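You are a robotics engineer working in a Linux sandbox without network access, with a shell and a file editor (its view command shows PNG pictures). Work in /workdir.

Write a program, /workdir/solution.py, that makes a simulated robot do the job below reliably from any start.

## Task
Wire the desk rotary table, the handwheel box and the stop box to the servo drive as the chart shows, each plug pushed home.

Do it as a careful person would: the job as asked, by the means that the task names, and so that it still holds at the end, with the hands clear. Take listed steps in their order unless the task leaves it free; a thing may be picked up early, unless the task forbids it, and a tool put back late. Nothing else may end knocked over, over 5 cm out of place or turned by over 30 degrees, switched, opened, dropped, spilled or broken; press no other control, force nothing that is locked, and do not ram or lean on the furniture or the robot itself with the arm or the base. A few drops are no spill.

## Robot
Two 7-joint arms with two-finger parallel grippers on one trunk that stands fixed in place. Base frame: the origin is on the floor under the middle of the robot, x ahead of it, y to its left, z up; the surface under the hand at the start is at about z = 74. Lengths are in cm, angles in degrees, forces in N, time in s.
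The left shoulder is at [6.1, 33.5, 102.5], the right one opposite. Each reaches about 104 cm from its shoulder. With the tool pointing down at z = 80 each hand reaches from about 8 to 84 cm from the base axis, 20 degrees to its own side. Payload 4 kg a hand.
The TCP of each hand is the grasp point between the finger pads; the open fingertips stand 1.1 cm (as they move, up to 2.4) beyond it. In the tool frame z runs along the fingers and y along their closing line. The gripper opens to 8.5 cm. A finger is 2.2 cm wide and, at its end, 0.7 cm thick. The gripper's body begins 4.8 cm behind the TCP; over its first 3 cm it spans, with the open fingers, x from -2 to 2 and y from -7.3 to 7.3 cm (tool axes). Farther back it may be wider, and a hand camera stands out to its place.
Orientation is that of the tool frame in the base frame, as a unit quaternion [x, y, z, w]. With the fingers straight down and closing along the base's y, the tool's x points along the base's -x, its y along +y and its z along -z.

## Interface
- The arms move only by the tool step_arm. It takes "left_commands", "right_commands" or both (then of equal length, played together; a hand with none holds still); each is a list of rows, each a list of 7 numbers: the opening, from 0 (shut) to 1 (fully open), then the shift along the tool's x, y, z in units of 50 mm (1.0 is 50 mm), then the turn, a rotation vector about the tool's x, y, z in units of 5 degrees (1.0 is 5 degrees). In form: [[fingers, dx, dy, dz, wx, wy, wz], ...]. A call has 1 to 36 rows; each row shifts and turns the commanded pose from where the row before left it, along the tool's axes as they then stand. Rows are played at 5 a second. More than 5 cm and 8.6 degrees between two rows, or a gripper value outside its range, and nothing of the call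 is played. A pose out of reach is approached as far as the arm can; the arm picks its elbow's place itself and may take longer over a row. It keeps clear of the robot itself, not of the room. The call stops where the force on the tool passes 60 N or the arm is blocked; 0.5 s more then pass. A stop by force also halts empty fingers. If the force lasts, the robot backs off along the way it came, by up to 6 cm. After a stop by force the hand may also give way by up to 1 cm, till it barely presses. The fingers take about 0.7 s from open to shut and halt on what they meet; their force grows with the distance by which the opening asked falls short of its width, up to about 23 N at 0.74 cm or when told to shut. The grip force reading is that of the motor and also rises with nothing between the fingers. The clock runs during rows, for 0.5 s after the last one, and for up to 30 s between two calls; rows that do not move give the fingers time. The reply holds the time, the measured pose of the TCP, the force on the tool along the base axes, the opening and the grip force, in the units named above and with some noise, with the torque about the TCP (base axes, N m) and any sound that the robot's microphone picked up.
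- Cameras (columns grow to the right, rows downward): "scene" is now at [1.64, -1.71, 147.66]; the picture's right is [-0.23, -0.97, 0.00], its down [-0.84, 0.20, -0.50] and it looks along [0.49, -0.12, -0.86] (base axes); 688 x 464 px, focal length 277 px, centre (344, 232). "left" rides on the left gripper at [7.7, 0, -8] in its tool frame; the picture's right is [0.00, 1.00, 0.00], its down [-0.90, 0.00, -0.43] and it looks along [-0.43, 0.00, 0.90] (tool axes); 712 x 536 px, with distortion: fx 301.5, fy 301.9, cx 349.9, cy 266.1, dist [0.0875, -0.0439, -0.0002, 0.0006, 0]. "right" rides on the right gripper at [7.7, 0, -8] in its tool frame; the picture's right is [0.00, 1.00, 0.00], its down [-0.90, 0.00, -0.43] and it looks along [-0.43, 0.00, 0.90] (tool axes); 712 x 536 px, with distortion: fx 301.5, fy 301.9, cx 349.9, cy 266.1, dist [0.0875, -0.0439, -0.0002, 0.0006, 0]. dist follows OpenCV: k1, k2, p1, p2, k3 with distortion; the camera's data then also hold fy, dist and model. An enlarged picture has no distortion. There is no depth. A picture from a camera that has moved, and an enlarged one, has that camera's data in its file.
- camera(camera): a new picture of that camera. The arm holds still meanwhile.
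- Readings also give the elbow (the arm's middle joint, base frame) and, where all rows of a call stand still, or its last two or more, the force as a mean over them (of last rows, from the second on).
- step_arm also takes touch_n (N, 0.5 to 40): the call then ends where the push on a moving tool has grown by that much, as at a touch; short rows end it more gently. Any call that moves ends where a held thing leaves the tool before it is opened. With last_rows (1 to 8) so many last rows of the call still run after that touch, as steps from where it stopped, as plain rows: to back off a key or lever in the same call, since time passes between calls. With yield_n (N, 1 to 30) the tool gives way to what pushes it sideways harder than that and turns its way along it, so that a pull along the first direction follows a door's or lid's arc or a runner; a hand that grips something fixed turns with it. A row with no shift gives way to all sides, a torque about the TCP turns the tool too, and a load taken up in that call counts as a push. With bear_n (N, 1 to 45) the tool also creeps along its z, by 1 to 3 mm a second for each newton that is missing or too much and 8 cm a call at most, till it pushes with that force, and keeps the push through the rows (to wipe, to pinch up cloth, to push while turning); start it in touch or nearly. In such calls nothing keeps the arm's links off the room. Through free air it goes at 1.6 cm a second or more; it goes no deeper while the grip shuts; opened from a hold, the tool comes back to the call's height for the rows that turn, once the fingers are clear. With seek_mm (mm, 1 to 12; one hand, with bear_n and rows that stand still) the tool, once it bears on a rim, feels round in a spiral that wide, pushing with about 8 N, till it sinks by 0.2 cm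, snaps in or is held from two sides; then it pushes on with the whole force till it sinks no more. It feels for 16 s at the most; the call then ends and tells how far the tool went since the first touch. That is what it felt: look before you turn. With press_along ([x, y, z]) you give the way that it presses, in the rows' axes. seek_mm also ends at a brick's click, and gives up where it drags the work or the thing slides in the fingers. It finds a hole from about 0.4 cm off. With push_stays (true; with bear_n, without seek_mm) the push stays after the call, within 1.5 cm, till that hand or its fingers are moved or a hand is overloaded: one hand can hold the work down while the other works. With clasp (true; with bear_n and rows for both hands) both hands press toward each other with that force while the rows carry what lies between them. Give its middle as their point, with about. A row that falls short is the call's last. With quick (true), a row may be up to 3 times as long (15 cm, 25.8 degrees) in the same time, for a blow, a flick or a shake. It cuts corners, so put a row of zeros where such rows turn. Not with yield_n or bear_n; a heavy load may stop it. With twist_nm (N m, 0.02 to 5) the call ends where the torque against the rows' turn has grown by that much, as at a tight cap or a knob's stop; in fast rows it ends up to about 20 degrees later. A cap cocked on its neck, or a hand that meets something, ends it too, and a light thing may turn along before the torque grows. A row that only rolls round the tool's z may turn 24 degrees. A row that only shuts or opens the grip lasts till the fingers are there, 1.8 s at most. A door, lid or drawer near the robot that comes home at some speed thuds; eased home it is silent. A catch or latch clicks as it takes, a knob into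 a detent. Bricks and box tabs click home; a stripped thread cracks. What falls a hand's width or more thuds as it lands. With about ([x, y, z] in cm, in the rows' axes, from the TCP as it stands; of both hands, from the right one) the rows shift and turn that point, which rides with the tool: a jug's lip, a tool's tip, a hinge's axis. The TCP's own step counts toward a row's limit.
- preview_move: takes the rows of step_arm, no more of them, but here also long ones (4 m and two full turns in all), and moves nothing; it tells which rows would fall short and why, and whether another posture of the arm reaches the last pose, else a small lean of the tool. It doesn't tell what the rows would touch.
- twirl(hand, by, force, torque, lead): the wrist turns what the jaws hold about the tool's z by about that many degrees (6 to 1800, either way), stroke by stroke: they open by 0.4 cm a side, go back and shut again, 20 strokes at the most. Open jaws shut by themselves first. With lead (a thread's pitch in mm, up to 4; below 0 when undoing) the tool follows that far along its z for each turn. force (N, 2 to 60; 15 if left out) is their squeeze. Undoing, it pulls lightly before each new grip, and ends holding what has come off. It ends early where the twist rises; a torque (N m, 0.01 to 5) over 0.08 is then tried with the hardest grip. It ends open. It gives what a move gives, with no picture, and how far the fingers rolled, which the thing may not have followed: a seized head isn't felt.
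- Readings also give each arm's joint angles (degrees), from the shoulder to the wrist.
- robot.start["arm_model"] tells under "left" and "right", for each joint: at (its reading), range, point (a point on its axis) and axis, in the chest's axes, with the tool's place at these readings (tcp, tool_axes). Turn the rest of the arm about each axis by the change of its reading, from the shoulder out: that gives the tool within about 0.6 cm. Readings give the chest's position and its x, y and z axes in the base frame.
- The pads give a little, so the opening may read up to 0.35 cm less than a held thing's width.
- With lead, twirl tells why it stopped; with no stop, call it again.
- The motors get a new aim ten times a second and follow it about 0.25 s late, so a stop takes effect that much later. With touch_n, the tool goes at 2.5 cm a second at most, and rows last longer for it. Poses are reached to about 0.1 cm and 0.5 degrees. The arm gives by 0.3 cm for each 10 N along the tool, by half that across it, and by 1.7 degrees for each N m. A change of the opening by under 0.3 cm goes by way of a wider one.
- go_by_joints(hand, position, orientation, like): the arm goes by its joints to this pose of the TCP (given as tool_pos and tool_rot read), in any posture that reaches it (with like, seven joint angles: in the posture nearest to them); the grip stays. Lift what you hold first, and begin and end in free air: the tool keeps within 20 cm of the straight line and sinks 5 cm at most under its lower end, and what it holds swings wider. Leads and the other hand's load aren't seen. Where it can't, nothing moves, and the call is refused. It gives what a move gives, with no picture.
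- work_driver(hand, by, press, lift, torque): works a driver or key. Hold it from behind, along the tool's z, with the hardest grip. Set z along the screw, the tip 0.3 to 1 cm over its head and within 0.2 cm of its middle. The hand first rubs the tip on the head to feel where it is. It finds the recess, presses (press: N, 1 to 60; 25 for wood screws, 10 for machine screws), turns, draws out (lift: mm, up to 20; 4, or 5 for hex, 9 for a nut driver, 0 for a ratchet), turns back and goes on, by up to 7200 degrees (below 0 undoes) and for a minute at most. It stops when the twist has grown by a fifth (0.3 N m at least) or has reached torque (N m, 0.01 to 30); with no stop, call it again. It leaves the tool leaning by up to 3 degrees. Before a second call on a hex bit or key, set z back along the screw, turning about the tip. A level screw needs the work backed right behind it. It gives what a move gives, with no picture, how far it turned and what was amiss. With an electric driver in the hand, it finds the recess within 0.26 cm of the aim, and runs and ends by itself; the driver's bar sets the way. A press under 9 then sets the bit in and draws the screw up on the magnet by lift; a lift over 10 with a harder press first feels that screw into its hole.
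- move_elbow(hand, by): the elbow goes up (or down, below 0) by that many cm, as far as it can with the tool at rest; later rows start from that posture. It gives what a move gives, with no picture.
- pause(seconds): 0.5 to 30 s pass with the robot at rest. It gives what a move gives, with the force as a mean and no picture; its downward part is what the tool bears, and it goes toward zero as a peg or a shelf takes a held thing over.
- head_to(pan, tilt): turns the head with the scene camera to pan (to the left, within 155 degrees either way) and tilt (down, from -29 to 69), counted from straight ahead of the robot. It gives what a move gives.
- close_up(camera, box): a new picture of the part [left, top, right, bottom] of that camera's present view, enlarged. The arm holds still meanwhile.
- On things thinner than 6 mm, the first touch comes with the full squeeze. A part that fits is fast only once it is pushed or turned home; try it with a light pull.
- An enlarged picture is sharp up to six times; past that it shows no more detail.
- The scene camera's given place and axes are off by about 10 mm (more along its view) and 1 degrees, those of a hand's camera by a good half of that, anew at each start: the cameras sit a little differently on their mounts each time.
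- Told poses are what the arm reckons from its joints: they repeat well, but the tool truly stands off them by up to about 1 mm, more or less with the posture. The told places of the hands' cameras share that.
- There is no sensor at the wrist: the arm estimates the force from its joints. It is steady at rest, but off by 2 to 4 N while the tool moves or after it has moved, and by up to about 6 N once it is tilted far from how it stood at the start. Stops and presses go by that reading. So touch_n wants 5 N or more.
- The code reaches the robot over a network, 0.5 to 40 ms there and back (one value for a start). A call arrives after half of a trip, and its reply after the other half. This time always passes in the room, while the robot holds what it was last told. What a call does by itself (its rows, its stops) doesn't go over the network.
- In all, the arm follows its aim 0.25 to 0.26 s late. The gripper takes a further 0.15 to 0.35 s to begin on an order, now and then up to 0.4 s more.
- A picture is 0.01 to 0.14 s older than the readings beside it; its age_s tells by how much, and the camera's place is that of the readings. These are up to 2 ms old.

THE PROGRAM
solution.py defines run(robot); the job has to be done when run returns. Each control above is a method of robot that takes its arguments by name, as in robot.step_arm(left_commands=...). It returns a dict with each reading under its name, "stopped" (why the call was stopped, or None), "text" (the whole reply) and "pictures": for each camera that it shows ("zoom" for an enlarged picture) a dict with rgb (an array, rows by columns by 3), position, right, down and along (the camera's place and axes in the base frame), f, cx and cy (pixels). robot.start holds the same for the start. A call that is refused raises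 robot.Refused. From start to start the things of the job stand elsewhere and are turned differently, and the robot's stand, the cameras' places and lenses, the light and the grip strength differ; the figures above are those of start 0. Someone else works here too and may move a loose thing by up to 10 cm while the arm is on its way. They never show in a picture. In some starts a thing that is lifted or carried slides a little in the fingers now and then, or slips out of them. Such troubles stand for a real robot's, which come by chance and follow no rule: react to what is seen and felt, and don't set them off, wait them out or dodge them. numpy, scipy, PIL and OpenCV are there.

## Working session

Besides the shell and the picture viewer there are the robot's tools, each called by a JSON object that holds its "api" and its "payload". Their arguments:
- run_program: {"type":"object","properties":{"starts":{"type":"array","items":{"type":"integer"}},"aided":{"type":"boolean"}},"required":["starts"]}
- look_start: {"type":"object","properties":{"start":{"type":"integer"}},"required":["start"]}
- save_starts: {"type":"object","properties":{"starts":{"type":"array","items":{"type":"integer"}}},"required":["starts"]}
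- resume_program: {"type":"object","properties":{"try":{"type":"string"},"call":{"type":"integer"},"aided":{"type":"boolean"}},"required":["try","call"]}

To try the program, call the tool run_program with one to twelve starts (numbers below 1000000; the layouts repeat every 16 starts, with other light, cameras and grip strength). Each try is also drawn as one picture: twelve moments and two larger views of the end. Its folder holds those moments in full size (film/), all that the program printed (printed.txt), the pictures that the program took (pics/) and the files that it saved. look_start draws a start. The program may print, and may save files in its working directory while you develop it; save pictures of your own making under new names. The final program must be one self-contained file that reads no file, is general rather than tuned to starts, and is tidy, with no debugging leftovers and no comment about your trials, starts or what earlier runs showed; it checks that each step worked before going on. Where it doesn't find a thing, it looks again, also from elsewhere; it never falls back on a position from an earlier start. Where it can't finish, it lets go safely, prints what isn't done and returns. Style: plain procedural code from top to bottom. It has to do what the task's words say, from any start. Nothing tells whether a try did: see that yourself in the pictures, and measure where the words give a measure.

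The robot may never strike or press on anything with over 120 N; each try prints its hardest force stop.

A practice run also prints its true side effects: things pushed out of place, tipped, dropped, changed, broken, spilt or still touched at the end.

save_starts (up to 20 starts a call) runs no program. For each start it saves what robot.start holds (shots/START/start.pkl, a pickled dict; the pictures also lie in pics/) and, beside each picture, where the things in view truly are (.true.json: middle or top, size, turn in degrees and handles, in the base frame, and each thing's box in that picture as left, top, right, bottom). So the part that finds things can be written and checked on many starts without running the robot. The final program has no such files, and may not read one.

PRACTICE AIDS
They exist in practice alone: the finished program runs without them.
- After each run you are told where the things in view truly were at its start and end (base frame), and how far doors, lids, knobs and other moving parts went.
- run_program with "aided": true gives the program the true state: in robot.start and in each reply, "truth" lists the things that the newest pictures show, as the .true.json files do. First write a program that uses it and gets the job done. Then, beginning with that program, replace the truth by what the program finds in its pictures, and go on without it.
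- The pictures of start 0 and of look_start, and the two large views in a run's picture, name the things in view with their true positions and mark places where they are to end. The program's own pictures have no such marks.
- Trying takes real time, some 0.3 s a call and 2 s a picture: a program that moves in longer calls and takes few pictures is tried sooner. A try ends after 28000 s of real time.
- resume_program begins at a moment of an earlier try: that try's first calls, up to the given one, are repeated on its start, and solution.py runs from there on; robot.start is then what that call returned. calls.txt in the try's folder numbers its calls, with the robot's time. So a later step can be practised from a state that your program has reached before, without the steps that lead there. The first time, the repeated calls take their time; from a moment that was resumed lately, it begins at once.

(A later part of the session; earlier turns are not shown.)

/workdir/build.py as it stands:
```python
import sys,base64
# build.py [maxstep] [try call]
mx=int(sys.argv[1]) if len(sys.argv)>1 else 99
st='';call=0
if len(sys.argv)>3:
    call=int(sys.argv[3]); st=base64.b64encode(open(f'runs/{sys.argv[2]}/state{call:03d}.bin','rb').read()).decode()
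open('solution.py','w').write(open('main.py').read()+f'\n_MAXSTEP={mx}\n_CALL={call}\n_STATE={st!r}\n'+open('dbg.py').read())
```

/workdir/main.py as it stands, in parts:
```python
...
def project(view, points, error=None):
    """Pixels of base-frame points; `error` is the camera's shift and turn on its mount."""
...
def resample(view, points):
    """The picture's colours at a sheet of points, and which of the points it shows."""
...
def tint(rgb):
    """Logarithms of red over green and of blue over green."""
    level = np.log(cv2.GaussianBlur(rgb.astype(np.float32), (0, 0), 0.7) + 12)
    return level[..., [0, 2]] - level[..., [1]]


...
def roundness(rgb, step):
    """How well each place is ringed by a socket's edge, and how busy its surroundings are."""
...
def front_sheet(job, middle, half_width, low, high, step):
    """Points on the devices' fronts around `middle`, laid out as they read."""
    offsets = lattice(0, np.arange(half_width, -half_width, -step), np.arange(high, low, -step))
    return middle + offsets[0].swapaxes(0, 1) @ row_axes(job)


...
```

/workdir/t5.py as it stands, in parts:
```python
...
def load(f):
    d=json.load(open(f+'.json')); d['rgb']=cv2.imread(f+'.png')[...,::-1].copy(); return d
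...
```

```bash
cd /workdir && cat dbg.py && cat mont.py && cat t5.py
```

```text
# ======== development wrapper
import pickle as _pk, time as _tm, base64 as _b64, zlib as _zl
np.set_printoptions(precision=2, suppress=True, linewidth=160)
_G = globals(); _LOG = open('log.txt', 'w'); _ST = {'n': 0, 'truth': None, 'pic': 0, 'step': 0}
def _f(v):
    if isinstance(v, SimpleNamespace): return '{' + ' '.join(f'{k}={_f(x)}' for k, x in vars(v).items() if k not in ('label', 'radius')) + '}'
    if isinstance(v, (float, np.floating)): return f'{v:.2f}'
    if isinstance(v, (tuple, list, np.ndarray)): return '[' + ' '.join(_f(x) for x in v) + ']'
    return str(v)
def _p(*a): _LOG.write(' '.join(_f(x) for x in a) + '\n'); _LOG.flush()
def _wrap(name, after, before=None):
    if name not in _G: return
    fn = _G[name]
    def w(*a, **k):
        if before: before(*a, **k)
        r = fn(*a, **k)
        if after: after(r, *a, **k)
        return r
    _G[name] = w
class _Robot:
    def __init__(s, r): s.r = r; s.start = r.start; s.Refused = r.Refused
    def __getattr__(s, n):
        def f(**k):
            r = getattr(s.r, n)(**k); _ST['n'] += 1
            if r.get('pictures'): _ST['truth'] = r.get('truth')
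            if n == 'step_arm':
                h = 'left' if 'left_commands' in k else 'right'
                _p('    .', _ST['n'], r['clock'], h[0], r[h + '_tool_pos'], 'F', r[h + '_force'], 'w', r[h + '_grip_width'], {a: b for a, b in k.items() if 'comm' not in a and a != 'press_along'} or '', (r['stopped'] or '').split(';')[0][11:80], ('HEARD ' + str(r['heard'])) if 'heard' in r else '')
            return r
        return f
def _state(job): return {k: v for k, v in vars(job).items() if k not in ('robot', 'now')}
def _tp(colour): return [(t['centre'], t['tilt']) for t in _ST['truth'] or [] if t['name'] == colour + ' plug']
def _look(r, job, camera, points=None):
    _ST['pic'] += 1
    d = dict(vars(r)); d['error'] = r.error.copy(); d['rgb'] = cv2.imencode('.png', r.rgb)[1]; d['truth'] = _ST['truth']; d['now'] = {k: v for k, v in job.now.items() if k not in ('pictures', 'text', 'truth')}
    _pk.dump(d, open(f"v{_ST['n']:03d}.pkl", 'wb'))
def _draw(job, plan, name):
    im = plan.rgb.copy()
    for p in plan.plugs:
        c = (p.place - plan.points[0, 0])[:2] / CELL; e = c + heading(p.yaw)[:2] * 40
        cv2.line(im, (int(c[1]), int(c[0])), (int(e[1]), int(e[0])), (255, 0, 255), 1)
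    cv2.imwrite(name, im[::-1, ::-1, ::-1])
def _step(job):
    _ST['step'] += 1; _p('STEP', _ST['step'], 'call', _ST['n'], 'cpu', _tm.process_time())
    s = _state(job); s['whole_view'] = {c: SimpleNamespace(**{**vars(v), 'rgb': np.zeros_like(v.rgb)}) for c, v in job.whole_view.items()}
    open(f"state{_ST['n']:03d}.bin", 'wb').write(_zl.compress(_pk.dumps(s)))
    if _ST['step'] > _MAXSTEP: raise KeyboardInterrupt
_wrap('look', _look)
_wrap('do_next_step', None, _step)
_wrap('survey', lambda r, job: (_draw(job, r, f"plan{_ST['step']:02d}.png"), _p('  survey', *[f'{p.colour[0]}({p.place[0]:.1f},{p.place[1]:.1f},{p.yaw:.0f})' for p in r.plugs])))
_wrap('look_at_bench', lambda r, job, hand, place: _p('   local', _ST['n'], [p for p in r.plugs if np.linalg.norm(p.place - place) < 3], [t for c in COLOURS for t in _tp(c) if np.linalg.norm(t[0] - place) < 3]))
_wrap('find_drive', lambda r, job: _p('drive', r, job.row_origin, job.row_yaw, job.bench_depth, job.bench_tint))
_wrap('adjust', lambda r, job, g: _p('adjust', [len(x) for x in g], r[1], job.row_origin, job.row_yaw, job.camera_error['left'], job.camera_error['right']))
_wrap('calibrate_head', lambda r, job: _p('head', job.camera_error['scene']))
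_wrap('read_chart', lambda r, job, w: _p('chart', r, *[f'{(s.colour or "?")[0]}{s.place[1]:.2f}' for s in job.sockets]))
_wrap('pick_up', lambda r, job, g: _p('  picked', r), lambda job, g: _p('  pick', g))
_wrap('lay_down', None, lambda job, hand, hold, place, yaw, *a: _p('  lay', place, yaw))
_wrap('shift_lead', None, lambda job, plan, lead, plug: _p('  SHIFT', lead.colour, plug))
def _mh(r, job, hand, view, hold):
    p, R = tool_pose(job, hand)
    _p('  hold', _ST['n'], r, 'true', [(R.T @ (c - p), t) for c, t in _tp(hold.colour) if np.linalg.norm(c - p) < 5])
_wrap('measure_hold', _mh)
_wrap('sight_socket', lambda r, job, v, s: _p('   sight', r - s.place))
_wrap('push_home', lambda r, job, hand, home, *a: _p('  push', r, 'end-aim', tool_pose(job, hand)[0] - home))
_wrap('plug_in', lambda r, *a: _p('  plugged', r))
_wrap('seat_gap', lambda r, job, v, s: _p('  gap', _ST['n'], s.colour, r))
_run = run
def run(robot):
    robot = _Robot(robot)
    if _STATE:
        job = SimpleNamespace(**_pk.loads(_zl.decompress(_b64.b64decode(_STATE)))); job.robot = robot; job.now = robot.pause(seconds=0.5)
        _ST['n'] += _CALL
        _G['new_job'] = lambda r: job
        for n in ('find_drive', 'find_sockets', 'calibrate_head', 'read_chart'): _G[n] = lambda *a: True
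    try: _run(robot)
    except KeyboardInterrupt: print('cut')
import sys,cv2,numpy as np
# mont.py out cols width files...
out=sys.argv[1];cols=int(sys.argv[2]);w=int(sys.argv[3]);fs=sys.argv[4:]
h=int(w*0.753)
ims=[]
for f in fs:
    im=cv2.imread(f); s=min(w/im.shape[1],h/im.shape[0]); im=cv2.resize(im,None,fx=s,fy=s,interpolation=cv2.INTER_AREA if s<1 else cv2.INTER_CUBIC)
    c=np.zeros((h,w,3),np.uint8); c[:im.shape[0],:im.shape[1]]=im[:h,:w]
    cv2.putText(c,'/'.join(f.replace('/pics','').split('/')[-2:])[:-4],(2,11),0,0.38,(255,0,255),1); ims.append(c)
while len(ims)%cols: ims.append(np.zeros_like(ims[0]))
cv2.imwrite(out,np.vstack([np.hstack(ims[i:i+cols]) for i in range(0,len(ims),cols)]))
from main import *
import json,glob,time,pickle
np.set_printoptions(precision=2, suppress=True, linewidth=160)
def load(f):
    d=json.load(open(f+'.json')); d['rgb']=cv2.imread(f+'.png')[...,::-1].copy(); return d
import main
class R: pass
r=R(); r.start=pickle.load(open('shots/0/start.pkl','rb'))
job=new_job(r); job.row_origin=np.array([51.,-11,74]); job.row_yaw=1.
L=[p for p in pickle.load(open('runs/005_start0/log.pkl','rb')) if p['tag']=='cal']
def vf(job,hand,shift):
    o=[]
    for p in L:
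        if p['hand']==hand:
            job.now={hand+'_tool_pos':p['pose'][0],hand+'_tool_rot':Rotation.from_matrix(p['pose'][1]).as_quat()}; o.append(as_view(job,hand,p))
    return o
main.view_fronts=vf
t=time.time(); print(find_sockets(job),time.time()-t,job.camera_error,job.row_origin,job.row_yaw,[(s.place,s.label.shape) for s in job.sockets])
wm=main.word_match; M=[]
main.word_match=lambda a,b:(M.append(wm(a,b)),M[-1])[1]
for s in [1,2,3,4,5,6,7,10,11,13,14,15]:
    d=f'runs/004_start{s}/pics/'
    main.look=lambda job,c,p=None: as_view(job,c,load(d+('005_scene' if p is None else '007_zoom')))
    ok=find_drive(job); M.clear(); t=time.time(); ch=read_chart(job,30); m=np.sort(np.reshape(M,(-1,4)),1); t1=time.time()
    plan=plan_of_bench(job,[as_view(job,'scene',load(d+f)) for f in('008_zoom','009_zoom')],from_row(job,lattice((0,32),(-56,60),0)))
    print(s,ok,job.row_origin,round(job.row_yaw,1),round(job.bench_depth,1),ch,''.join(x.colour[0] for x in job.sockets),len(m) and (m[:,3].min(),m[:,2].max()),np.array([p.score for p in plan.plugs]),round(t1-t,1),round(time.time()-t1,1))
```

```bash
cd /workdir && sed -n 688,745p main.py; python3 build.py
```

```text
            + 4 * max(0, 25.5 - np.linalg.norm(offset)))


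def finger_room(plan, thing):
    """The (cost, opening, place along the thing) at which the fingers meet the least of other leads."""
    other = plan.leads & ~plan.masks[thing.colour]
    is_plug = thing.radius == PLUG_RADIUS
    neighbours = [plug for plug in plan.plugs if plug is not thing]
    options = []
    for gap, along in itertools.product((0.45, 0.28, 0.75, 1.1), (-0.35, -0.8) if is_plug else (0,)):
        length = along + np.linspace(-1.2, 1.2, 13)
        inside = thing.radius + gap
        cost = 2 * abs(gap - 0.45) + 8 * (along < -0.5)
        cost += 400 * cells_at(plan, other, patch(thing.place, thing.yaw, length,
                                                  thing.radius * np.linspace(-0.5, 0.5, 5))).mean()
        for side in (-1, 1):
            under = patch(thing.place, thing.yaw, length, side * (inside + np.linspace(0, 0.8, 9)))
            between = patch(thing.place, thing.yaw, length, side * np.linspace(thing.radius, inside, 6))
            cost += 25 * np.sqrt(cells_at(plan, plan.leads, under).mean())
            cost += 16 * gap * cells_at(plan, other, between).mean()
            for plug in neighbours:
                apart = distance_to_rod(np.vstack([under, between]), plug.place, heading(plug.yaw), 1.8).min()
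                cost += 150 * max(0, PLUG_RADIUS - apart)
        options.append((cost, 2 * inside, along))
    cost, opening, along = min(options)
    if is_plug:
        cost += 60 * cells_at(plan, other, patch(thing.place, thing.yaw, np.linspace(-3, 2.5, 23), 0)).mean()
    return cost, opening, along


def choose_grip(job, plan, thing, hands=tuple(SIDE)):
    """The most upright grip on a plug or a bit of cable that keeps the hand off everything, or None."""
    crowding, opening, along = finger_room(plan, thing)
    is_plug = thing.radius == PLUG_RADIUS
    pinch = thing.place + along * heading(thing.yaw)
    pinch[2] = job.row_origin[2] + thing.radius
    rolls = (0, -5, 5, -10, 10, -15, 15, -20, 20, -25, 25) if is_plug else (0, -5, 5, -10, 10)
    best = None
    for hand, flip, roll, pitch in itertools.product(hands, (0,) if is_plug else (0, 180), rolls,
                                                     (0, 8, -8, 16, -16, 25, -25)):
        attitude = (hand_yaw(hand, thing.yaw + flip), roll, pitch)
        axes = tool_axes(attitude)
        corner_drop = 1.1 * abs(axes[2, 0]) + (thing.radius + 0.7) * abs(axes[2, 1])
        bite = (thing.radius - corner_drop) / -axes[2, 2]
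        position = pinch - (FINGERTIP - bite) * axes[:, 2]
        cost = crowding + 0.7 * abs(roll) + 0.5 * abs(pitch) + 5 * (pitch < 0) + strain(hand, position, attitude)
        cost += 0.02 * abs(position[1] - SIDE[hand] * SHOULDER[1])
        cost += 12 * sum(hand == failed and np.linalg.norm(place - thing.place) < 2 for failed, place in job.failures)
        if cost >= (best.cost if best else np.inf):
            continue
        width = min(opening, 2 * thing.radius + 0.6) if abs(roll) > 10 else opening
        body = position + hand_points(width) @ axes.T
        if clearance(job, np.vstack([body - back * axes[:, 2] for back in (0, 1.5, 3, 4.5)])) > 0.3:
            best = SimpleNamespace(hand=hand, position=position, attitude=attitude, opening=width,
                                   cost=cost, thing=thing)
    return best
```

{"api": "run_program", "payload": {"starts": [0,5,11], "aided": true}}

```text
start 0: the program ran to its end; ended at 102 s after 70 calls; force stops 0; side effects: none; picture: runs/008_start0/film.png
truly, at the start (base frame, cm): orange lead middle [43.0, -11.6, 74.3]; orange plug middle [46.2, 10.4, 74.7], turned -9.0 degrees; orange plug middle [41.6, -33.7, 74.7], turned 1.0 degrees; green lead middle [40.3, -1.5, 74.3]; green plug middle [45.2, 20.2, 74.7], turned -13.0 degrees; green plug middle [35.7, -23.2, 74.7], turned -13.0 degrees; blue lead middle [39.1, -18.7, 74.3]; blue plug middle [39.8, 3.5, 74.7], turned 77.0 degrees; blue plug middle [38.9, -40.9, 74.7], turned 2.0 degrees; yellow lead middle [27.9, -21.8, 74.3]; yellow plug middle [29.9, 0.4, 74.7], turned -5.0 degrees; yellow plug middle [26.1, -43.9, 74.7], turned -5.0 degrees; wiring chart middle [70.5, -7.4, 91.4], turned -80.0 degrees; motor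 cover middle [49.0, 46.5, 75.0], turned -70.0 degrees
truly, at the end (base frame, cm): orange lead middle [43.0, -11.6, 74.3]; orange plug middle [46.2, 10.4, 74.7], turned -9.0 degrees; orange plug middle [41.6, -33.7, 74.7], turned 1.0 degrees; green lead middle [40.3, -1.5, 74.3]; green plug middle [45.2, 20.2, 74.7], turned -13.0 degrees; green plug middle [35.7, -23.2, 74.7], turned -13.0 degrees; blue lead middle [39.1, -18.7, 74.3]; blue plug middle [39.8, 3.5, 74.7], turned 77.0 degrees; blue plug middle [38.9, -40.9, 74.7], turned 2.0 degrees; yellow lead middle [27.9, -21.8, 74.3]; yellow plug middle [29.9, 0.4, 74.7], turned -5.0 degrees; yellow plug middle [26.1, -43.9, 74.7], turned -5.0 degrees; magnet rotor middle [31.5, 50.0, 76.1], turned -90.0 degrees; motor cover middle [49.0, 46.5, 75.0], turned -70.0 degrees; motor stator middle [42.5, 71.0, 77.6], turned -90.0 degrees; new disc middle [39.5, -76.0, 76.2], turned -90.0 degrees
Not done: the sockets were not all found, so nothing is wired.

start 5: the program ran to its end; ended at 105 s after 70 calls; force stops 0; side effects: none; picture: runs/008_start5/film.png
truly, at the start (base frame, cm): orange lead middle [60.9, 5.1, 74.3]; orange plug middle [60.6, 27.3, 74.7], turned 1.0 degrees; orange plug middle [61.4, -17.1, 74.7], turned 1.0 degrees; green lead middle [52.9, 6.9, 74.3]; green plug middle [49.9, 28.7, 74.7], turned 10.0 degrees; green plug middle [57.0, -14.9, 74.7], turned 11.0 degrees; blue lead middle [46.7, -16.2, 74.3]; blue plug middle [46.5, 6.0, 74.7], turned 1.0 degrees; blue plug middle [47.2, -38.4, 74.7], turned 1.0 degrees; yellow lead middle [50.4, -2.7, 74.3]; yellow plug middle [48.0, 19.2, 74.7], turned 0.0 degrees; yellow plug middle [55.4, -24.2,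 74.7], turned 11.0 degrees
truly, at the end (base frame, cm): orange lead middle [60.9, 5.1, 74.3]; orange plug middle [60.6, 27.3, 74.7], turned 1.0 degrees; orange plug middle [61.4, -17.1, 74.7], turned 1.0 degrees; green lead middle [52.9, 6.9, 74.3]; green plug middle [49.9, 28.7, 74.7], turned 10.0 degrees; green plug middle [57.0, -14.9, 74.7], turned 11.0 degrees; blue lead middle [46.7, -16.2, 74.3]; blue plug middle [46.5, 6.0, 74.7], turned 1.0 degrees; blue plug middle [47.2, -38.4, 74.7], turned 1.0 degrees; yellow lead middle [50.4, -2.7, 74.3]; yellow plug middle [48.0, 19.2, 74.7], turned 0.0 degrees; yellow plug middle [55.4, -24.2, 74.7], turned 11.0 degrees; magnet rotor middle [46.5, 55.0, 76.1], turned -90.0 degrees; new disc middle [54.5, -71.0, 76.2], turned -90.0 degrees; cracked disc middle [44.5, -79.0, 74.8], turned -90.0 degrees; disc carrier middle [54.5, -71.0, 75.1], turned -90.0 degrees
Not done: the sockets were not all found, so nothing is wired.

start 11: the program ran to its end; ended at 500 s after 357 calls; force stops 0; side effects: stop lead is still touched; picture: runs/008_start11/film.png
truly, at the start (base frame, cm): orange lead middle [43.3, -15.7, 74.3]; orange plug middle [43.1, 6.4, 74.8], turned 89.0 degrees; orange plug middle [44.5, -37.7, 74.7], turned 1.0 degrees; green lead middle [38.6, 10.4, 74.5]; green plug middle [33.6, 31.6, 74.7], turned 16.0 degrees; green plug middle [47.5, -9.6, 74.8], turned 114.0 degrees; blue lead middle [44.5, -2.3, 74.4]; blue plug middle [44.8, 19.7, 74.7], turned 1.0 degrees; blue plug middle [46.1, -24.3, 74.7], turned 7.0 degrees; yellow lead middle [28.1, -7.9, 74.3]; yellow plug middle [30.9, 14.1, 74.7], turned -8.0 degrees; yellow plug middle [25.4, -30.0, 74.7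], turned -8.0 degrees; wiring chart middle [69.2, -6.3, 91.4], turned -92.0 degrees
truly, at the end (base frame, cm): orange lead middle [37.7, -49.5, 74.5]; orange plug middle [30.4, -28.9, 74.8], turned 13.0 degrees; orange plug middle [50.8, -66.7, 74.8], turned -126.0 degrees; green lead middle [29.6, 21.8, 74.3]; green plug middle [25.9, 43.6, 74.8], turned 6.0 degrees; green plug middle [34.8, 0.2, 74.8], turned 10.0 degrees; blue lead middle [35.3, -52.4, 74.3]; blue plug middle [34.3, -30.2, 74.8], turned 173.0 degrees; blue plug middle [34.9, -74.3, 74.8], turned -10.0 degrees; yellow lead middle [20.0, -28.9, 73.7]; yellow plug middle [22.1, -8.7, 74.8], turned 166.0 degrees; yellow plug middle [28.9, -36.4, 74.8], turned 154.0 degrees; magnet rotor middle [31.5, 55.0, 76.1], turned -90.0 degrees; motor cover middle [49.0, 51.5, 75.0], turned -70.0 degrees; new disc middle [39.5, -71.0, 76.2], turned -90.0 degrees; disc carrier middle [39.5, -71.0, 75.1], turned -90.0 degrees
Not done: no plug is home in: the device socket of the orange lead, the device socket of the green lead, the drive socket of the green lead, the drive socket of the orange lead, the drive socket of the yellow lead, the drive socket of the blue lead, the device socket of the blue lead, the device socket of the yellow lead.
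```

```bash
cd /workdir; cat runs/008_start0/log.txt | head -40; grep -v '^    \.' runs/008_start5/log.txt;  grep -v '^    \.' runs/008_start11/log.txt | cut -c1-260 | head -70
```

```text
    . 1 3.70 l [28.10 49.97 98.03] F [-3.60 0.60 -0.40] w 8.53   
    . 2 6.20 r [27.94 -50.01 98.08] F [-0.50 -0.40 0.30] w 8.53   
drive True [51.14 -9.88 74.00] -0.19 30.14 [-0.12 -0.17]
    . 5 11.10 l [40.81 5.07 90.80] F [-1.10 0.90 -0.60] w 8.53   
    . 7 13.50 l [45.77 8.97 89.92] F [-0.90 -0.80 -0.10] w 8.53   
    . 9 15.20 l [44.80 13.22 89.49] F [-1.00 -0.90 0.00] w 8.53   
    . 11 16.60 l [45.92 4.15 90.89] F [-0.90 2.20 -0.50] w 8.53   
    . 13 18.10 l [44.92 -8.03 89.46] F [-0.80 0.70 -0.80] w 8.53   
    . 15 22.40 l [27.92 49.84 98.05] F [-1.80 1.10 0.00] w 8.53   
    . 16 24.60 r [40.67 -24.61 90.93] F [-0.60 -0.30 1.70] w 8.53   
    . 18 27.00 r [45.65 -28.81 90.04] F [-1.20 -0.40 0.00] w 8.53   
    . 20 28.70 r [44.61 -32.83 89.49] F [-1.40 -0.40 0.50] w 8.53   
    . 22 30.10 r [45.91 -23.89 90.88] F [-0.70 -0.50 0.90] w 8.53   
    . 24 31.60 r [44.78 -11.73 89.45] F [-0.50 -1.20 0.00] w 8.53   
    . 26 35.20 r [28.12 -49.96 98.30] F [-0.10 0.00 2.10] w 8.53   
adjust [5 5 5 4 6 3 5 2 4] 0.83 [49.03 -13.95 74.07] 0.25 [0.40 -0.23 0.56 0.37 -0.36 -0.72] [-0.22 0.03 0.25 0.09 0.31 0.30]
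adjust [5 5 5 5 7 6 5 2 4] 0.90 [49.03 -13.95 74.07] 0.24 [0.39 -0.22 0.56 0.40 -0.34 -0.71] [-0.20 0.03 0.25 0.09 0.29 0.29]
adjust [5 5 5 5 7 6 5 2 4] 0.88 [49.03 -13.95 74.07] 0.24 [0.39 -0.22 0.55 0.40 -0.34 -0.71] [-0.19 0.03 0.25 0.08 0.28 0.29]
    . 27 42.80 l [38.55 6.89 91.09] F [-1.30 1.20 -1.00] w 8.53   
    . 29 45.20 l [43.41 10.92 90.11] F [-1.60 -0.30 -0.50] w 8.53   
    . 31 46.90 l [42.50 15.03 89.47] F [-0.10 -1.30 0.00] w 8.53   
    . 33 48.30 l [43.63 6.02 91.11] F [-1.80 1.20 1.20] w 8.53   
    . 35 49.80 l [42.79 -6.05 89.44] F [-1.60 0.90 0.90] w 8.53   
    . 37 53.50 l [27.98 50.04 97.93] F [-1.90 -0.30 -0.70] w 8.53   
    . 38 56.00 r [38.67 -34.92 91.02] F [0.10 -0.30 1.60] w 8.53   
    . 40 58.40 r [43.67 -38.87 90.09] F [-1.00 -0.20 0.90] w 8.53   
    . 42 60.10 r [42.77 -42.99 89.52] F [-0.70 1.30 -0.80] w 8.53   
    . 44 61.50 r [43.91 -33.90 91.09] F [-0.60 -0.10 -1.30] w 8.53   
    . 46 63.30 r [42.76 -21.90 89.55] F [-0.90 -1.10 1.10] w 8.53   
    . 48 66.60 r [28.02 -49.97 97.95] F [0.00 -0.40 2.50] w 8.53   
adjust [10 10 4 11 8 10 9 10 3 9 2] 1.75 [49.09 -15.10 74.12] -0.04 [0.40 -0.16 0.55 0.52 -0.43 -0.72] [-0.19 0.01 0.23 0.04 0.21 0.41]
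adjust [10 10 6 11 8 10 9 10 3 9] 2.41 [49.14 -12.18 74.13] -0.11 [0.41 -0.19 0.55 0.46 -0.41 -0.74] [-0.18 0.01 0.23 0.05 0.20 0.40]
adjust [10 10 6 11 8 10 9 10 2 9] 2.05 [49.11 -12.16 74.13] -0.21 [0.41 -0.18 0.55 0.47 -0.40 -0.74] [-0.18 0.01 0.23 0.04 0.21 0.42]
    . 49 77.60 l [38.72 -1.29 90.98] F [-2.30 1.20 -0.80] w 8.53   
    . 51 80.00 l [43.72 2.78 90.16] F [-1.50 -0.50 -1.40] w 8.53   
    . 53 81.70 l [42.79 6.85 89.63] F [-1.50 -0.20 -0.10] w 8.53   
    . 55 83.10 l [43.92 -2.12 91.02] F [-0.80 2.40 -0.10] w 8.53   
    . 57 84.60 l [42.86 -14.26 89.61] F [-1.10 1.20 0.50] w 8.53   
    . 59 88.30 l [27.61 49.87 98.17] F [-0.70 0.00 0.30] w 8.53   
    . 60 91.30 r [38.70 -23.11 90.99] F [-0.70 -0.20 1.50] w 8.53   
drive True [64.77 -7.12 74.00] -0.36 31.10 [-0.13 -0.22]
adjust [5 5 3 5 5 2 2 5 5] 1.10 [64.05 -4.85 73.99] -0.23 [-0.39 -0.12 -0.24 0.01 0.22 -0.07] [-0.48 -0.36 0.86 0.37 0.54 -0.15]
adjust [5 5 5 6 2 2 5 5] 0.59 [63.99 -6.35 74.01] -0.11 [-0.39 -0.09 -0.26 0.03 0.22 -0.03] [-0.50 -0.35 0.84 0.32 0.54 -0.11]
adjust [5 5 2 5 5 2 2 5 5] 0.65 [64.00 -4.69 73.99] -0.10 [-0.39 -0.09 -0.24 0.03 0.21 -0.04] [-0.50 -0.33 0.84 0.41 0.59 -0.17]
adjust [10 10 4 9 7 4 3 10 10] 0.93 [64.01 -4.69 74.03] -0.15 [-0.36 -0.20 -0.25 -0.21 0.16 -0.10] [-0.58 -0.36 0.81 0.31 0.63 -0.19]
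adjust [10 10 4 9 8 4 3 10 10] 0.81 [63.99 -4.68 74.02] -0.10 [-0.36 -0.20 -0.25 -0.21 0.16 -0.09] [-0.60 -0.36 0.81 0.28 0.64 -0.17]
adjust [10 10 3 9 7 4 3 10 10] 0.81 [64.00 -4.71 74.02] -0.11 [-0.35 -0.17 -0.26 -0.15 0.15 -0.09] [-0.59 -0.35 0.81 0.32 0.64 -0.20]
adjust [15 16 3 15 13 7 5 16 13] 0.91 [63.99 -4.71 74.00] -0.08 [-0.36 -0.24 -0.25 -0.25 0.16 -0.12] [-0.56 -0.27 0.81 0.51 0.64 -0.19]
adjust [15 16 4 15 13 7 5 16 13] 0.92 [63.98 -4.68 73.99] -0.05 [-0.37 -0.26 -0.24 -0.28 0.18 -0.12] [-0.57 -0.27 0.82 0.52 0.66 -0.19]
adjust [15 16 3 15 13 7 5 16 13] 0.92 [63.99 -4.71 74.00] -0.08 [-0.36 -0.24 -0.25 -0.25 0.16 -0.12] [-0.56 -0.27 0.81 0.51 0.64 -0.19]
drive True [49.73 -7.75 74.00] 1.06 29.96 [-0.10 -0.17]
adjust [5 5 5 6 5 6 5 5] 0.76 [48.96 -6.44 73.97] -0.13 [-0.07 0.48 -0.03 0.09 0.64 -0.64] [-0.23 0.30 0.42 0.06 -0.27 0.32]
adjust [5 5 6 6 5 6 5 5] 0.67 [48.96 -6.44 73.94] -0.14 [-0.05 0.48 -0.02 0.11 0.61 -0.63] [-0.25 0.27 0.44 0.03 -0.25 0.32]
adjust [5 5 6 6 5 6 5 5] 0.69 [48.96 -6.44 73.94] -0.14 [-0.05 0.48 -0.02 0.12 0.60 -0.63] [-0.25 0.27 0.44 0.03 -0.24 0.32]
head [-0.33 0.06 -0.07 -0.10 -0.45 0.77]
chart True o20.11 g13.89 g2.95 o-3.06 y-9.06 b-15.05 b-25.54 y-35.74
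STEP 1 call 28 cpu 6.85
  survey o(42.5,6.1,102) o(44.2,-37.8,-90) g(33.7,31.7,102) g(47.5,-9.8,-64) b(46.2,-24.5,-78) b(44.9,19.7,90) y(25.3,-30.0,-96) y(30.8,14.0,82)
  pick {hand=left position=[33.74 31.36 76.34] attitude=[102 0 0] opening=2.34 cost=0.04 thing={colour=green place=[33.66 31.71 74.66] yaw=102 score=1.40}}
   local 32 [{colour=green place=[33.62 31.70 74.66] yaw=104 score=1.48}] [[[33.60 31.60 74.70] 90]]
   local 34 [{colour=green place=[33.62 31.79 74.66] yaw=104 score=1.47}] [[[33.60 31.60 74.70] 90]]
  picked {colour=green place=[-0.39 -0.00 1.75] dip=0}
  lay [26.16 42.17 74.66] 94.86
STEP 2 call 41 cpu 7.58
  survey o(44.5,-37.8,-86) o(42.3,6.5,98) g(26.1,42.1,98) g(44.7,2.0,-56) b(44.9,19.9,86) b(46.1,-24.3,-78) y(25.3,-30.0,-96) y(30.8,14.0,82)
  pick {hand=right position=[25.69 -29.67 76.55] attitude=[-96 -10 0] opening=2.34 cost=7.08 thing={colour=yellow place=[25.32 -29.98 74.66] yaw=-96 score=1.36}}
   local 45 [] [[[25.40 -30.00 74.70] 90]]
  picked None
STEP 3 call 46 cpu 8.14
  survey o(44.5,-37.8,-86) o(42.3,6.5,98) g(26.1,42.2,98) g(44.7,2.0,-56) b(46.1,-24.3,-78) b(44.9,19.9,86) y(25.3,-30.0,-96) y(30.8,14.0,80)
  pick {hand=right position=[25.69 -29.67 76.55] attitude=[-96 -10 0] opening=2.34 cost=19.08 thing={colour=yellow place=[25.32 -29.98 74.66] yaw=-96 score=1.36}}
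   local 50 [] [[[25.40 -30.00 74.70] 90]]
  picked None
STEP 4 call 51 cpu 8.68
  survey o(44.2,-37.8,-90) o(42.3,6.5,98) g(26.1,42.2,98) g(44.7,2.0,-56) b(46.1,-24.3,-78) b(44.9,19.9,86) y(25.3,-30.0,-96) y(30.8,14.0,82)
  pick {hand=right position=[45.14 -24.13 76.71] attitude=[-78 25 0] opening=2.04 cost=17.69 thing={colour=blue place=[46.15 -24.28 74.66] yaw=-78 score=1.32}}
   local 55 [{colour=blue place=[46.19 -24.19 74.66] yaw=-78 score=1.22}] [[[46.10 -24.20 74.70] 90]]
   local 57 [{colour=blue place=[46.18 -24.43 74.66] yaw=-78 score=1.29}] [[[46.10 -24.20 74.70] 90]]
  picked {colour=blue place=[-0.32 -0.00 2.52] dip=0}
  lay [35.86 -55.63 74.66] -95.14
STEP 5 call 64 cpu 9.36
  survey o(37.6,-11.4,88) g(30.4,28.3,98) g(39.6,-15.3,-78) b(36.5,-53.0,-90) b(39.5,-8.6,82) y(25.4,-30.0,-94) y(30.9,14.0,80)
  pick {hand=left position=[30.41 27.97 76.34] attitude=[98 0 0] opening=2.34 cost=0.54 thing={colour=green place=[30.36 28.32 74.66] yaw=98 score=1.41}}
   local 68 [{colour=green place=[30.35 28.27 74.66] yaw=100 score=1.48}] [[[30.30 28.30 74.80] 90]]
   local 70 [{colour=green place=[30.33 28.43 74.66] yaw=100 score=1.48}] [[[30.30 28.30 74.80] 90]]
  picked {colour=green place=[-0.45 -0.00 1.76] dip=0}
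  lay [26.16 43.67 74.66] 94.86
STEP 6 call 77 cpu 10.05
  survey o(33.3,-11.6,106) g(25.9,43.9,94) g(34.7,0.4,-80) b(33.0,-5.9,104) b(36.6,-49.8,-86) y(25.3,-30.0,-96) y(30.9,14.0,80)
  pick {hand=right position=[36.61 -49.48 76.34] attitude=[-86 0 0] opening=2.34 cost=0.32 thing={colour=blue place=[36.63 -49.83 74.66] yaw=-86 score=1.32}}
   local 81 [{colour=blue place=[36.53 -49.78 74.66] yaw=-90 score=1.46}] [[[36.60 -49.70 74.70] 91]]
   local 83 [{colour=blue place=[36.53 -49.83 74.66] yaw=-90 score=1.45}] [[[36.60 -49.70 74.70] 91]]
  picked {colour=blue place=[-0.30 0.00 1.75] dip=0}
  lay [35.86 -57.03 74.66] -95.14
STEP 7 call 90 cpu 10.68
  survey o(33.0,-11.8,106) o(47.8,-53.3,-70) g(25.9,43.9,94) g(34.7,0.4,-80) b(35.0,-13.1,94) b(36.0,-57.1,-96) y(25.4,-30.0,-94) y(30.9,14.0,80)
  pick {hand=right position=[25.73 -29.66 76.55] attitude=[-94 -10 0] opening=2.34 cost=31.08 thing={colour=yellow place=[25.38 -29.98 74.66] yaw=-94 score=1.37}}
   local 94 [] [[[25.40 -30.00 74.70] 90]]
  picked None
STEP 8 call 95 cpu 11.13
  survey o(33.0,-11.8,106) o(48.0,-53.2,-68) g(25.9,43.9,94) g(34.7,0.4,-80) b(35.0,-13.1,94) b(36.0,-57.1,-94) y(25.4,-30.0,-96) y(30.9,14.0,78)
  SHIFT orange {colour=orange place=[32.98 -11.76 74.66] yaw=106 score=1.26}
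  pick {hand=right position=[35.72 -19.57 76.34] attitude=[-69.05 0 0] opening=1.40 cost=0.28 thing={colour=orange place=[35.72 -19.57 74.66] yaw=-69.05}}
   local 99 [] []
   local 101 [] []
  picked {colour=orange place=[-0.01 -0.00 2.21] dip=0}
  lay [35.92 -25.23 74.19] -78.88
STEP 9 call 109 cpu 11.81
  survey o(32.7,-14.7,104) g(25.9,43.9,94) g(34.7,0.4,-80) b(34.9,-16.0,94) b(35.8,-59.6,-104) y(25.3,-30.0,-96) y(30.9,14.0,78)
  pick {hand=right position=[25.69 -29.67 76.55] attitude=[-96 -10 0] opening=2.34 cost=43.08 thing={colour=yellow place=[25.32 -29.98 74.66] yaw=-96 score=1.35}}
   local 113 [] [[[25.40 -30.00 74.70] 90]]
  picked None
STEP 10 call 114 cpu 12.21
  survey o(32.7,-14.7,104) g(25.9,43.9,94) g(34.7,0.4,-80) b(34.9,-16.0,94) b(35.8,-59.7,-104) y(25.3,-30.0,-94) y(30.9,14.0,78)
  SHIFT yellow {colour=yellow place=[25.34 -29.98 74.66] yaw=-94 score=1.35}
  pick {hand=left position=[25.69 -25.84 76.34] attitude=[83.35 0 0] opening=1.40 cost=1.19 thing={colour=yellow place=[25.69 -25.84 74.66] yaw=-96.65}}
   local 118 [] []
   local 120 [] []
  picked {colour=yellow place=[0.01 -0.00 2.23] dip=0}
  lay [31.21 -19.88 74.19] 79.29
```

View /workdir/runs/008_start11/film.png

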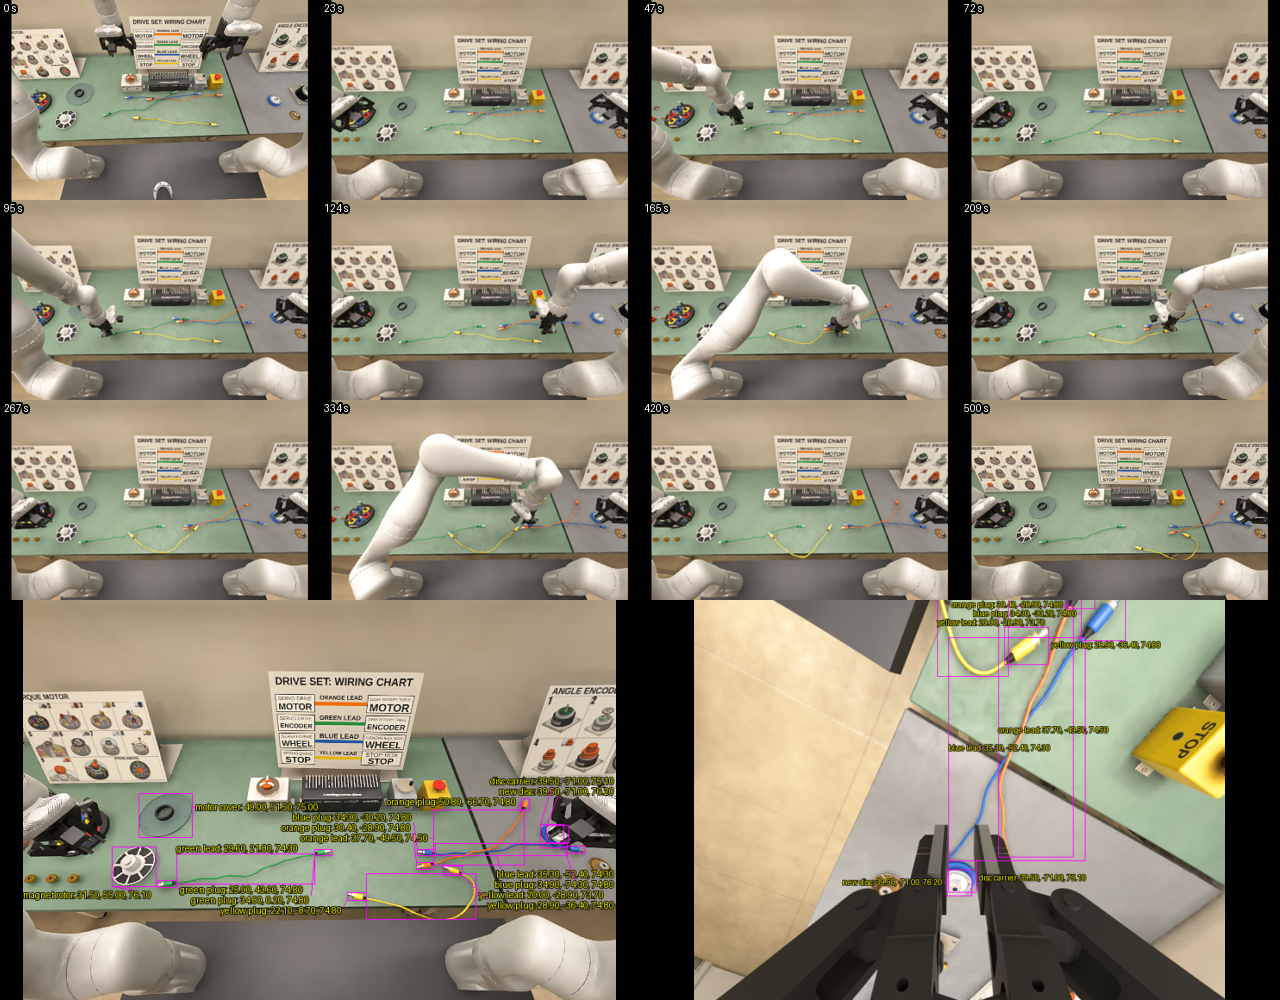

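```bash
cd /workdir && python3 -c "
import cv2,numpy as np
ims=[cv2.imread(f'runs/008_start11/plan{i:02d}.png') for i in (1,2,5,6,7)]
cv2.imwrite('pics/a.png',np.vstack(ims))"
```

```text
(no output)
```

View /workdir/pics/a.png

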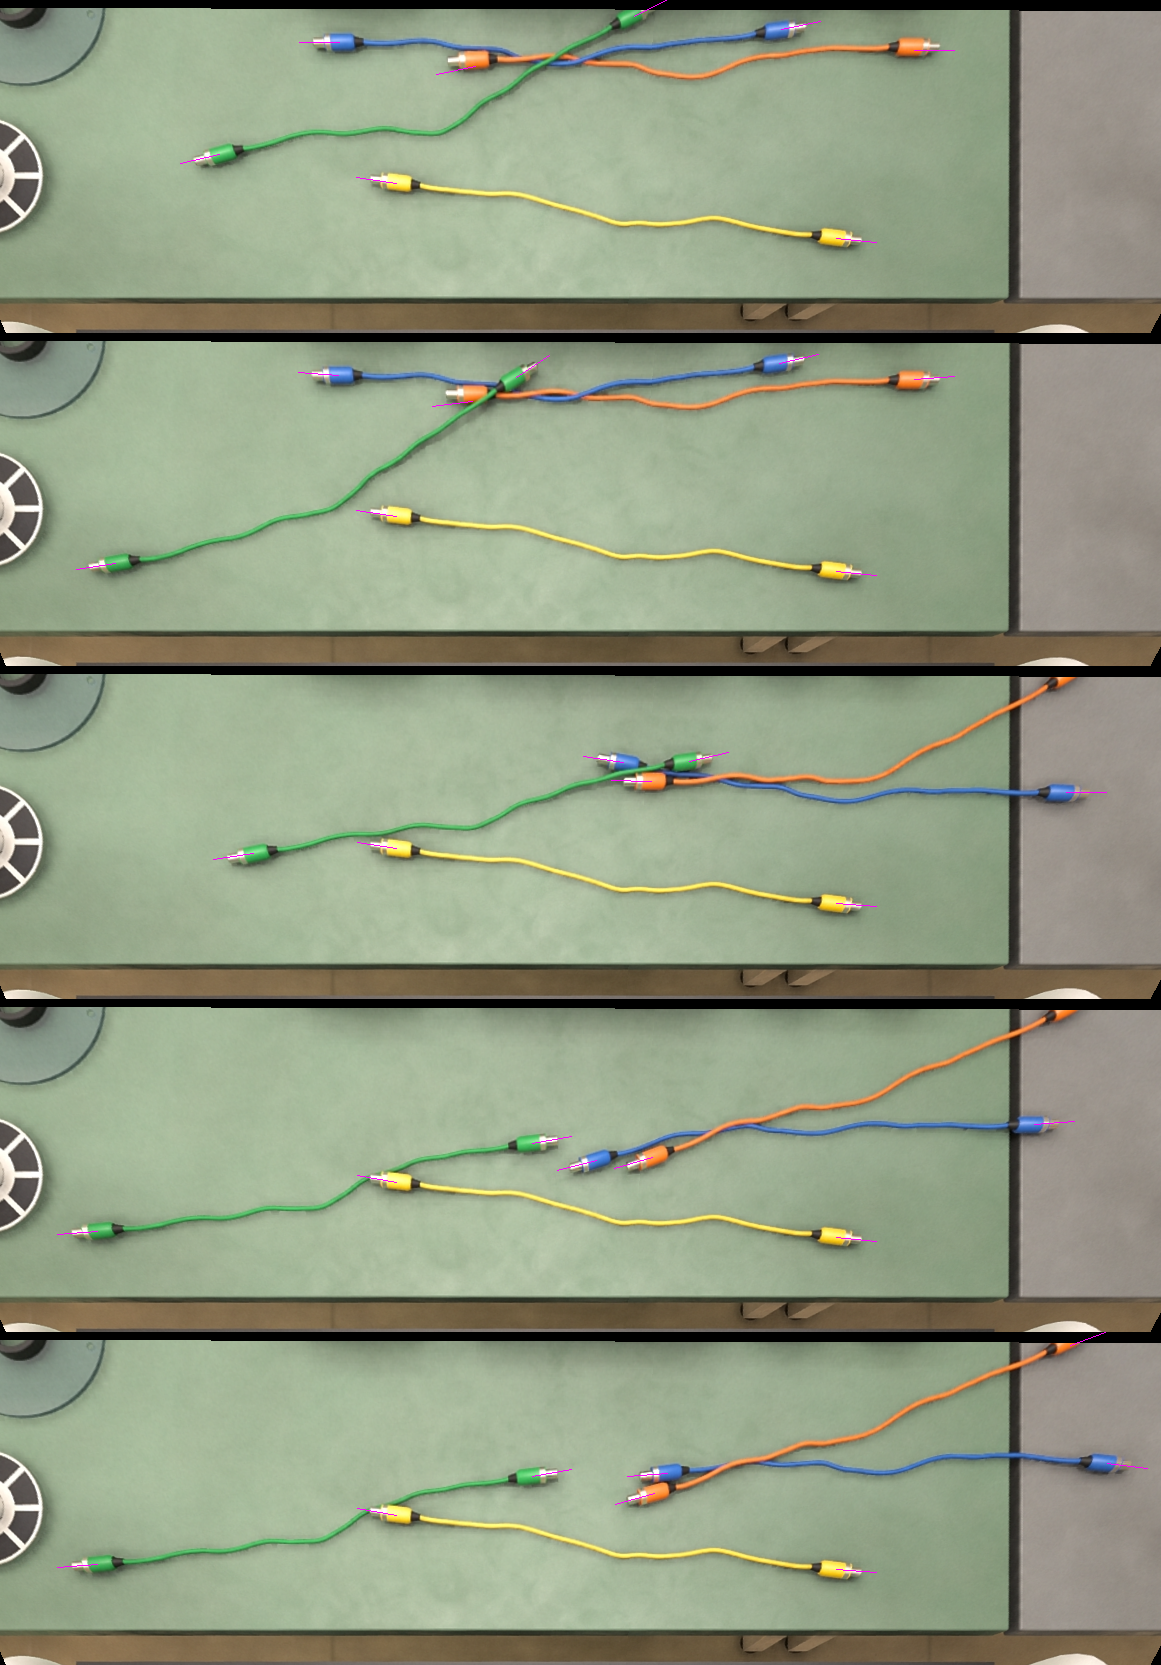

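```bash
cd /workdir && cat > off.py <<'EOF'
from main import *
import main, pickle, glob, zlib, json, time, sys
np.set_printoptions(precision=2, suppress=True, linewidth=160)
def V(f):
    d=pickle.load(open(f,'rb')); d['rgb']=cv2.imdecode(d['rgb'],1); return SimpleNamespace(**d)
def v(run,n): return V(f'runs/{run}/v{n:03d}.pkl')
def state(run,n=None):
    fs=sorted(glob.glob(f'runs/{run}/state*.bin'))
    if n is not None: fs=[f for f in fs if int(f[-7:-4])<=n][-1:]
    return SimpleNamespace(**pickle.loads(zlib.decompress(open(fs[0],'rb').read())))
def show(im): cv2.imwrite('pics/a.png',im[...,::-1])
EOF
python3 - <<'EOF'
from off import *
job=state('008_start11')
w=v('008_start11',45)
p=project(w,np.array([25.4,-29.6,74.7])); print(p, job.bench_tint)
x,y=p.astype(int); t=tint(w.rgb)
print(w.rgb[y,x-14:x+15:3]); print((t-job.bench_tint)[y,x-14:x+15:3].T, t[y,x-60], w.rgb[y,x-60])
rows=[]
for run,org in (('008_start0',[49.0,-11.5,74]),('008_start5',[64,-6.4,74])):
    job.row_origin=np.array(org); job.row_yaw=0
    for n in (6,10,12,14,21,23,25):
        u=v(run,n)
        pts=front_sheet(job,job.row_origin,33,1,8.5,0.05); rgb,sh=resample(u,pts); rgb[~sh]=0
        ring,busy=roundness(rgb,0.05)
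        peaks=(ring==ndimage.maximum_filter(ring,21))&(ring-busy>0.18)&ndimage.minimum_filter(sh,41)
        for r,c in np.argwhere(peaks): cv2.putText(rgb,f'{ring[r,c]:.2f}/{busy[r,c]:.2f}',(int(c)-35,int(r)+28),0,0.4,(255,0,255),1); cv2.circle(rgb,(int(c),int(r)),14,(255,0,255),1)
        rows.append(rgb)
show(np.vstack([rows[i] for i in (0,2,3,5,6,9,10,12,13)]))
cv2.imwrite('pics/b.png',w.rgb[...,::-1])
EOF
```

```text
[355.12 233.9 ] [-0.1  -0.17]
[[181 191 162]
 [188 189 142]
 [255 252 118]
 [255 255 155]
 [254 253 191]
 [255 255 209]
 [255 255 176]
 [255 255 124]
 [255 237  89]
 [154 151 111]]
[[ 0.05  0.1   0.12  0.1   0.1   0.1   0.1   0.1   0.16  0.12]
 [ 0.02 -0.11 -0.5  -0.3  -0.09 -0.03 -0.19 -0.51 -0.69 -0.14]] [-0.08 -0.18] [201 220 181]
```

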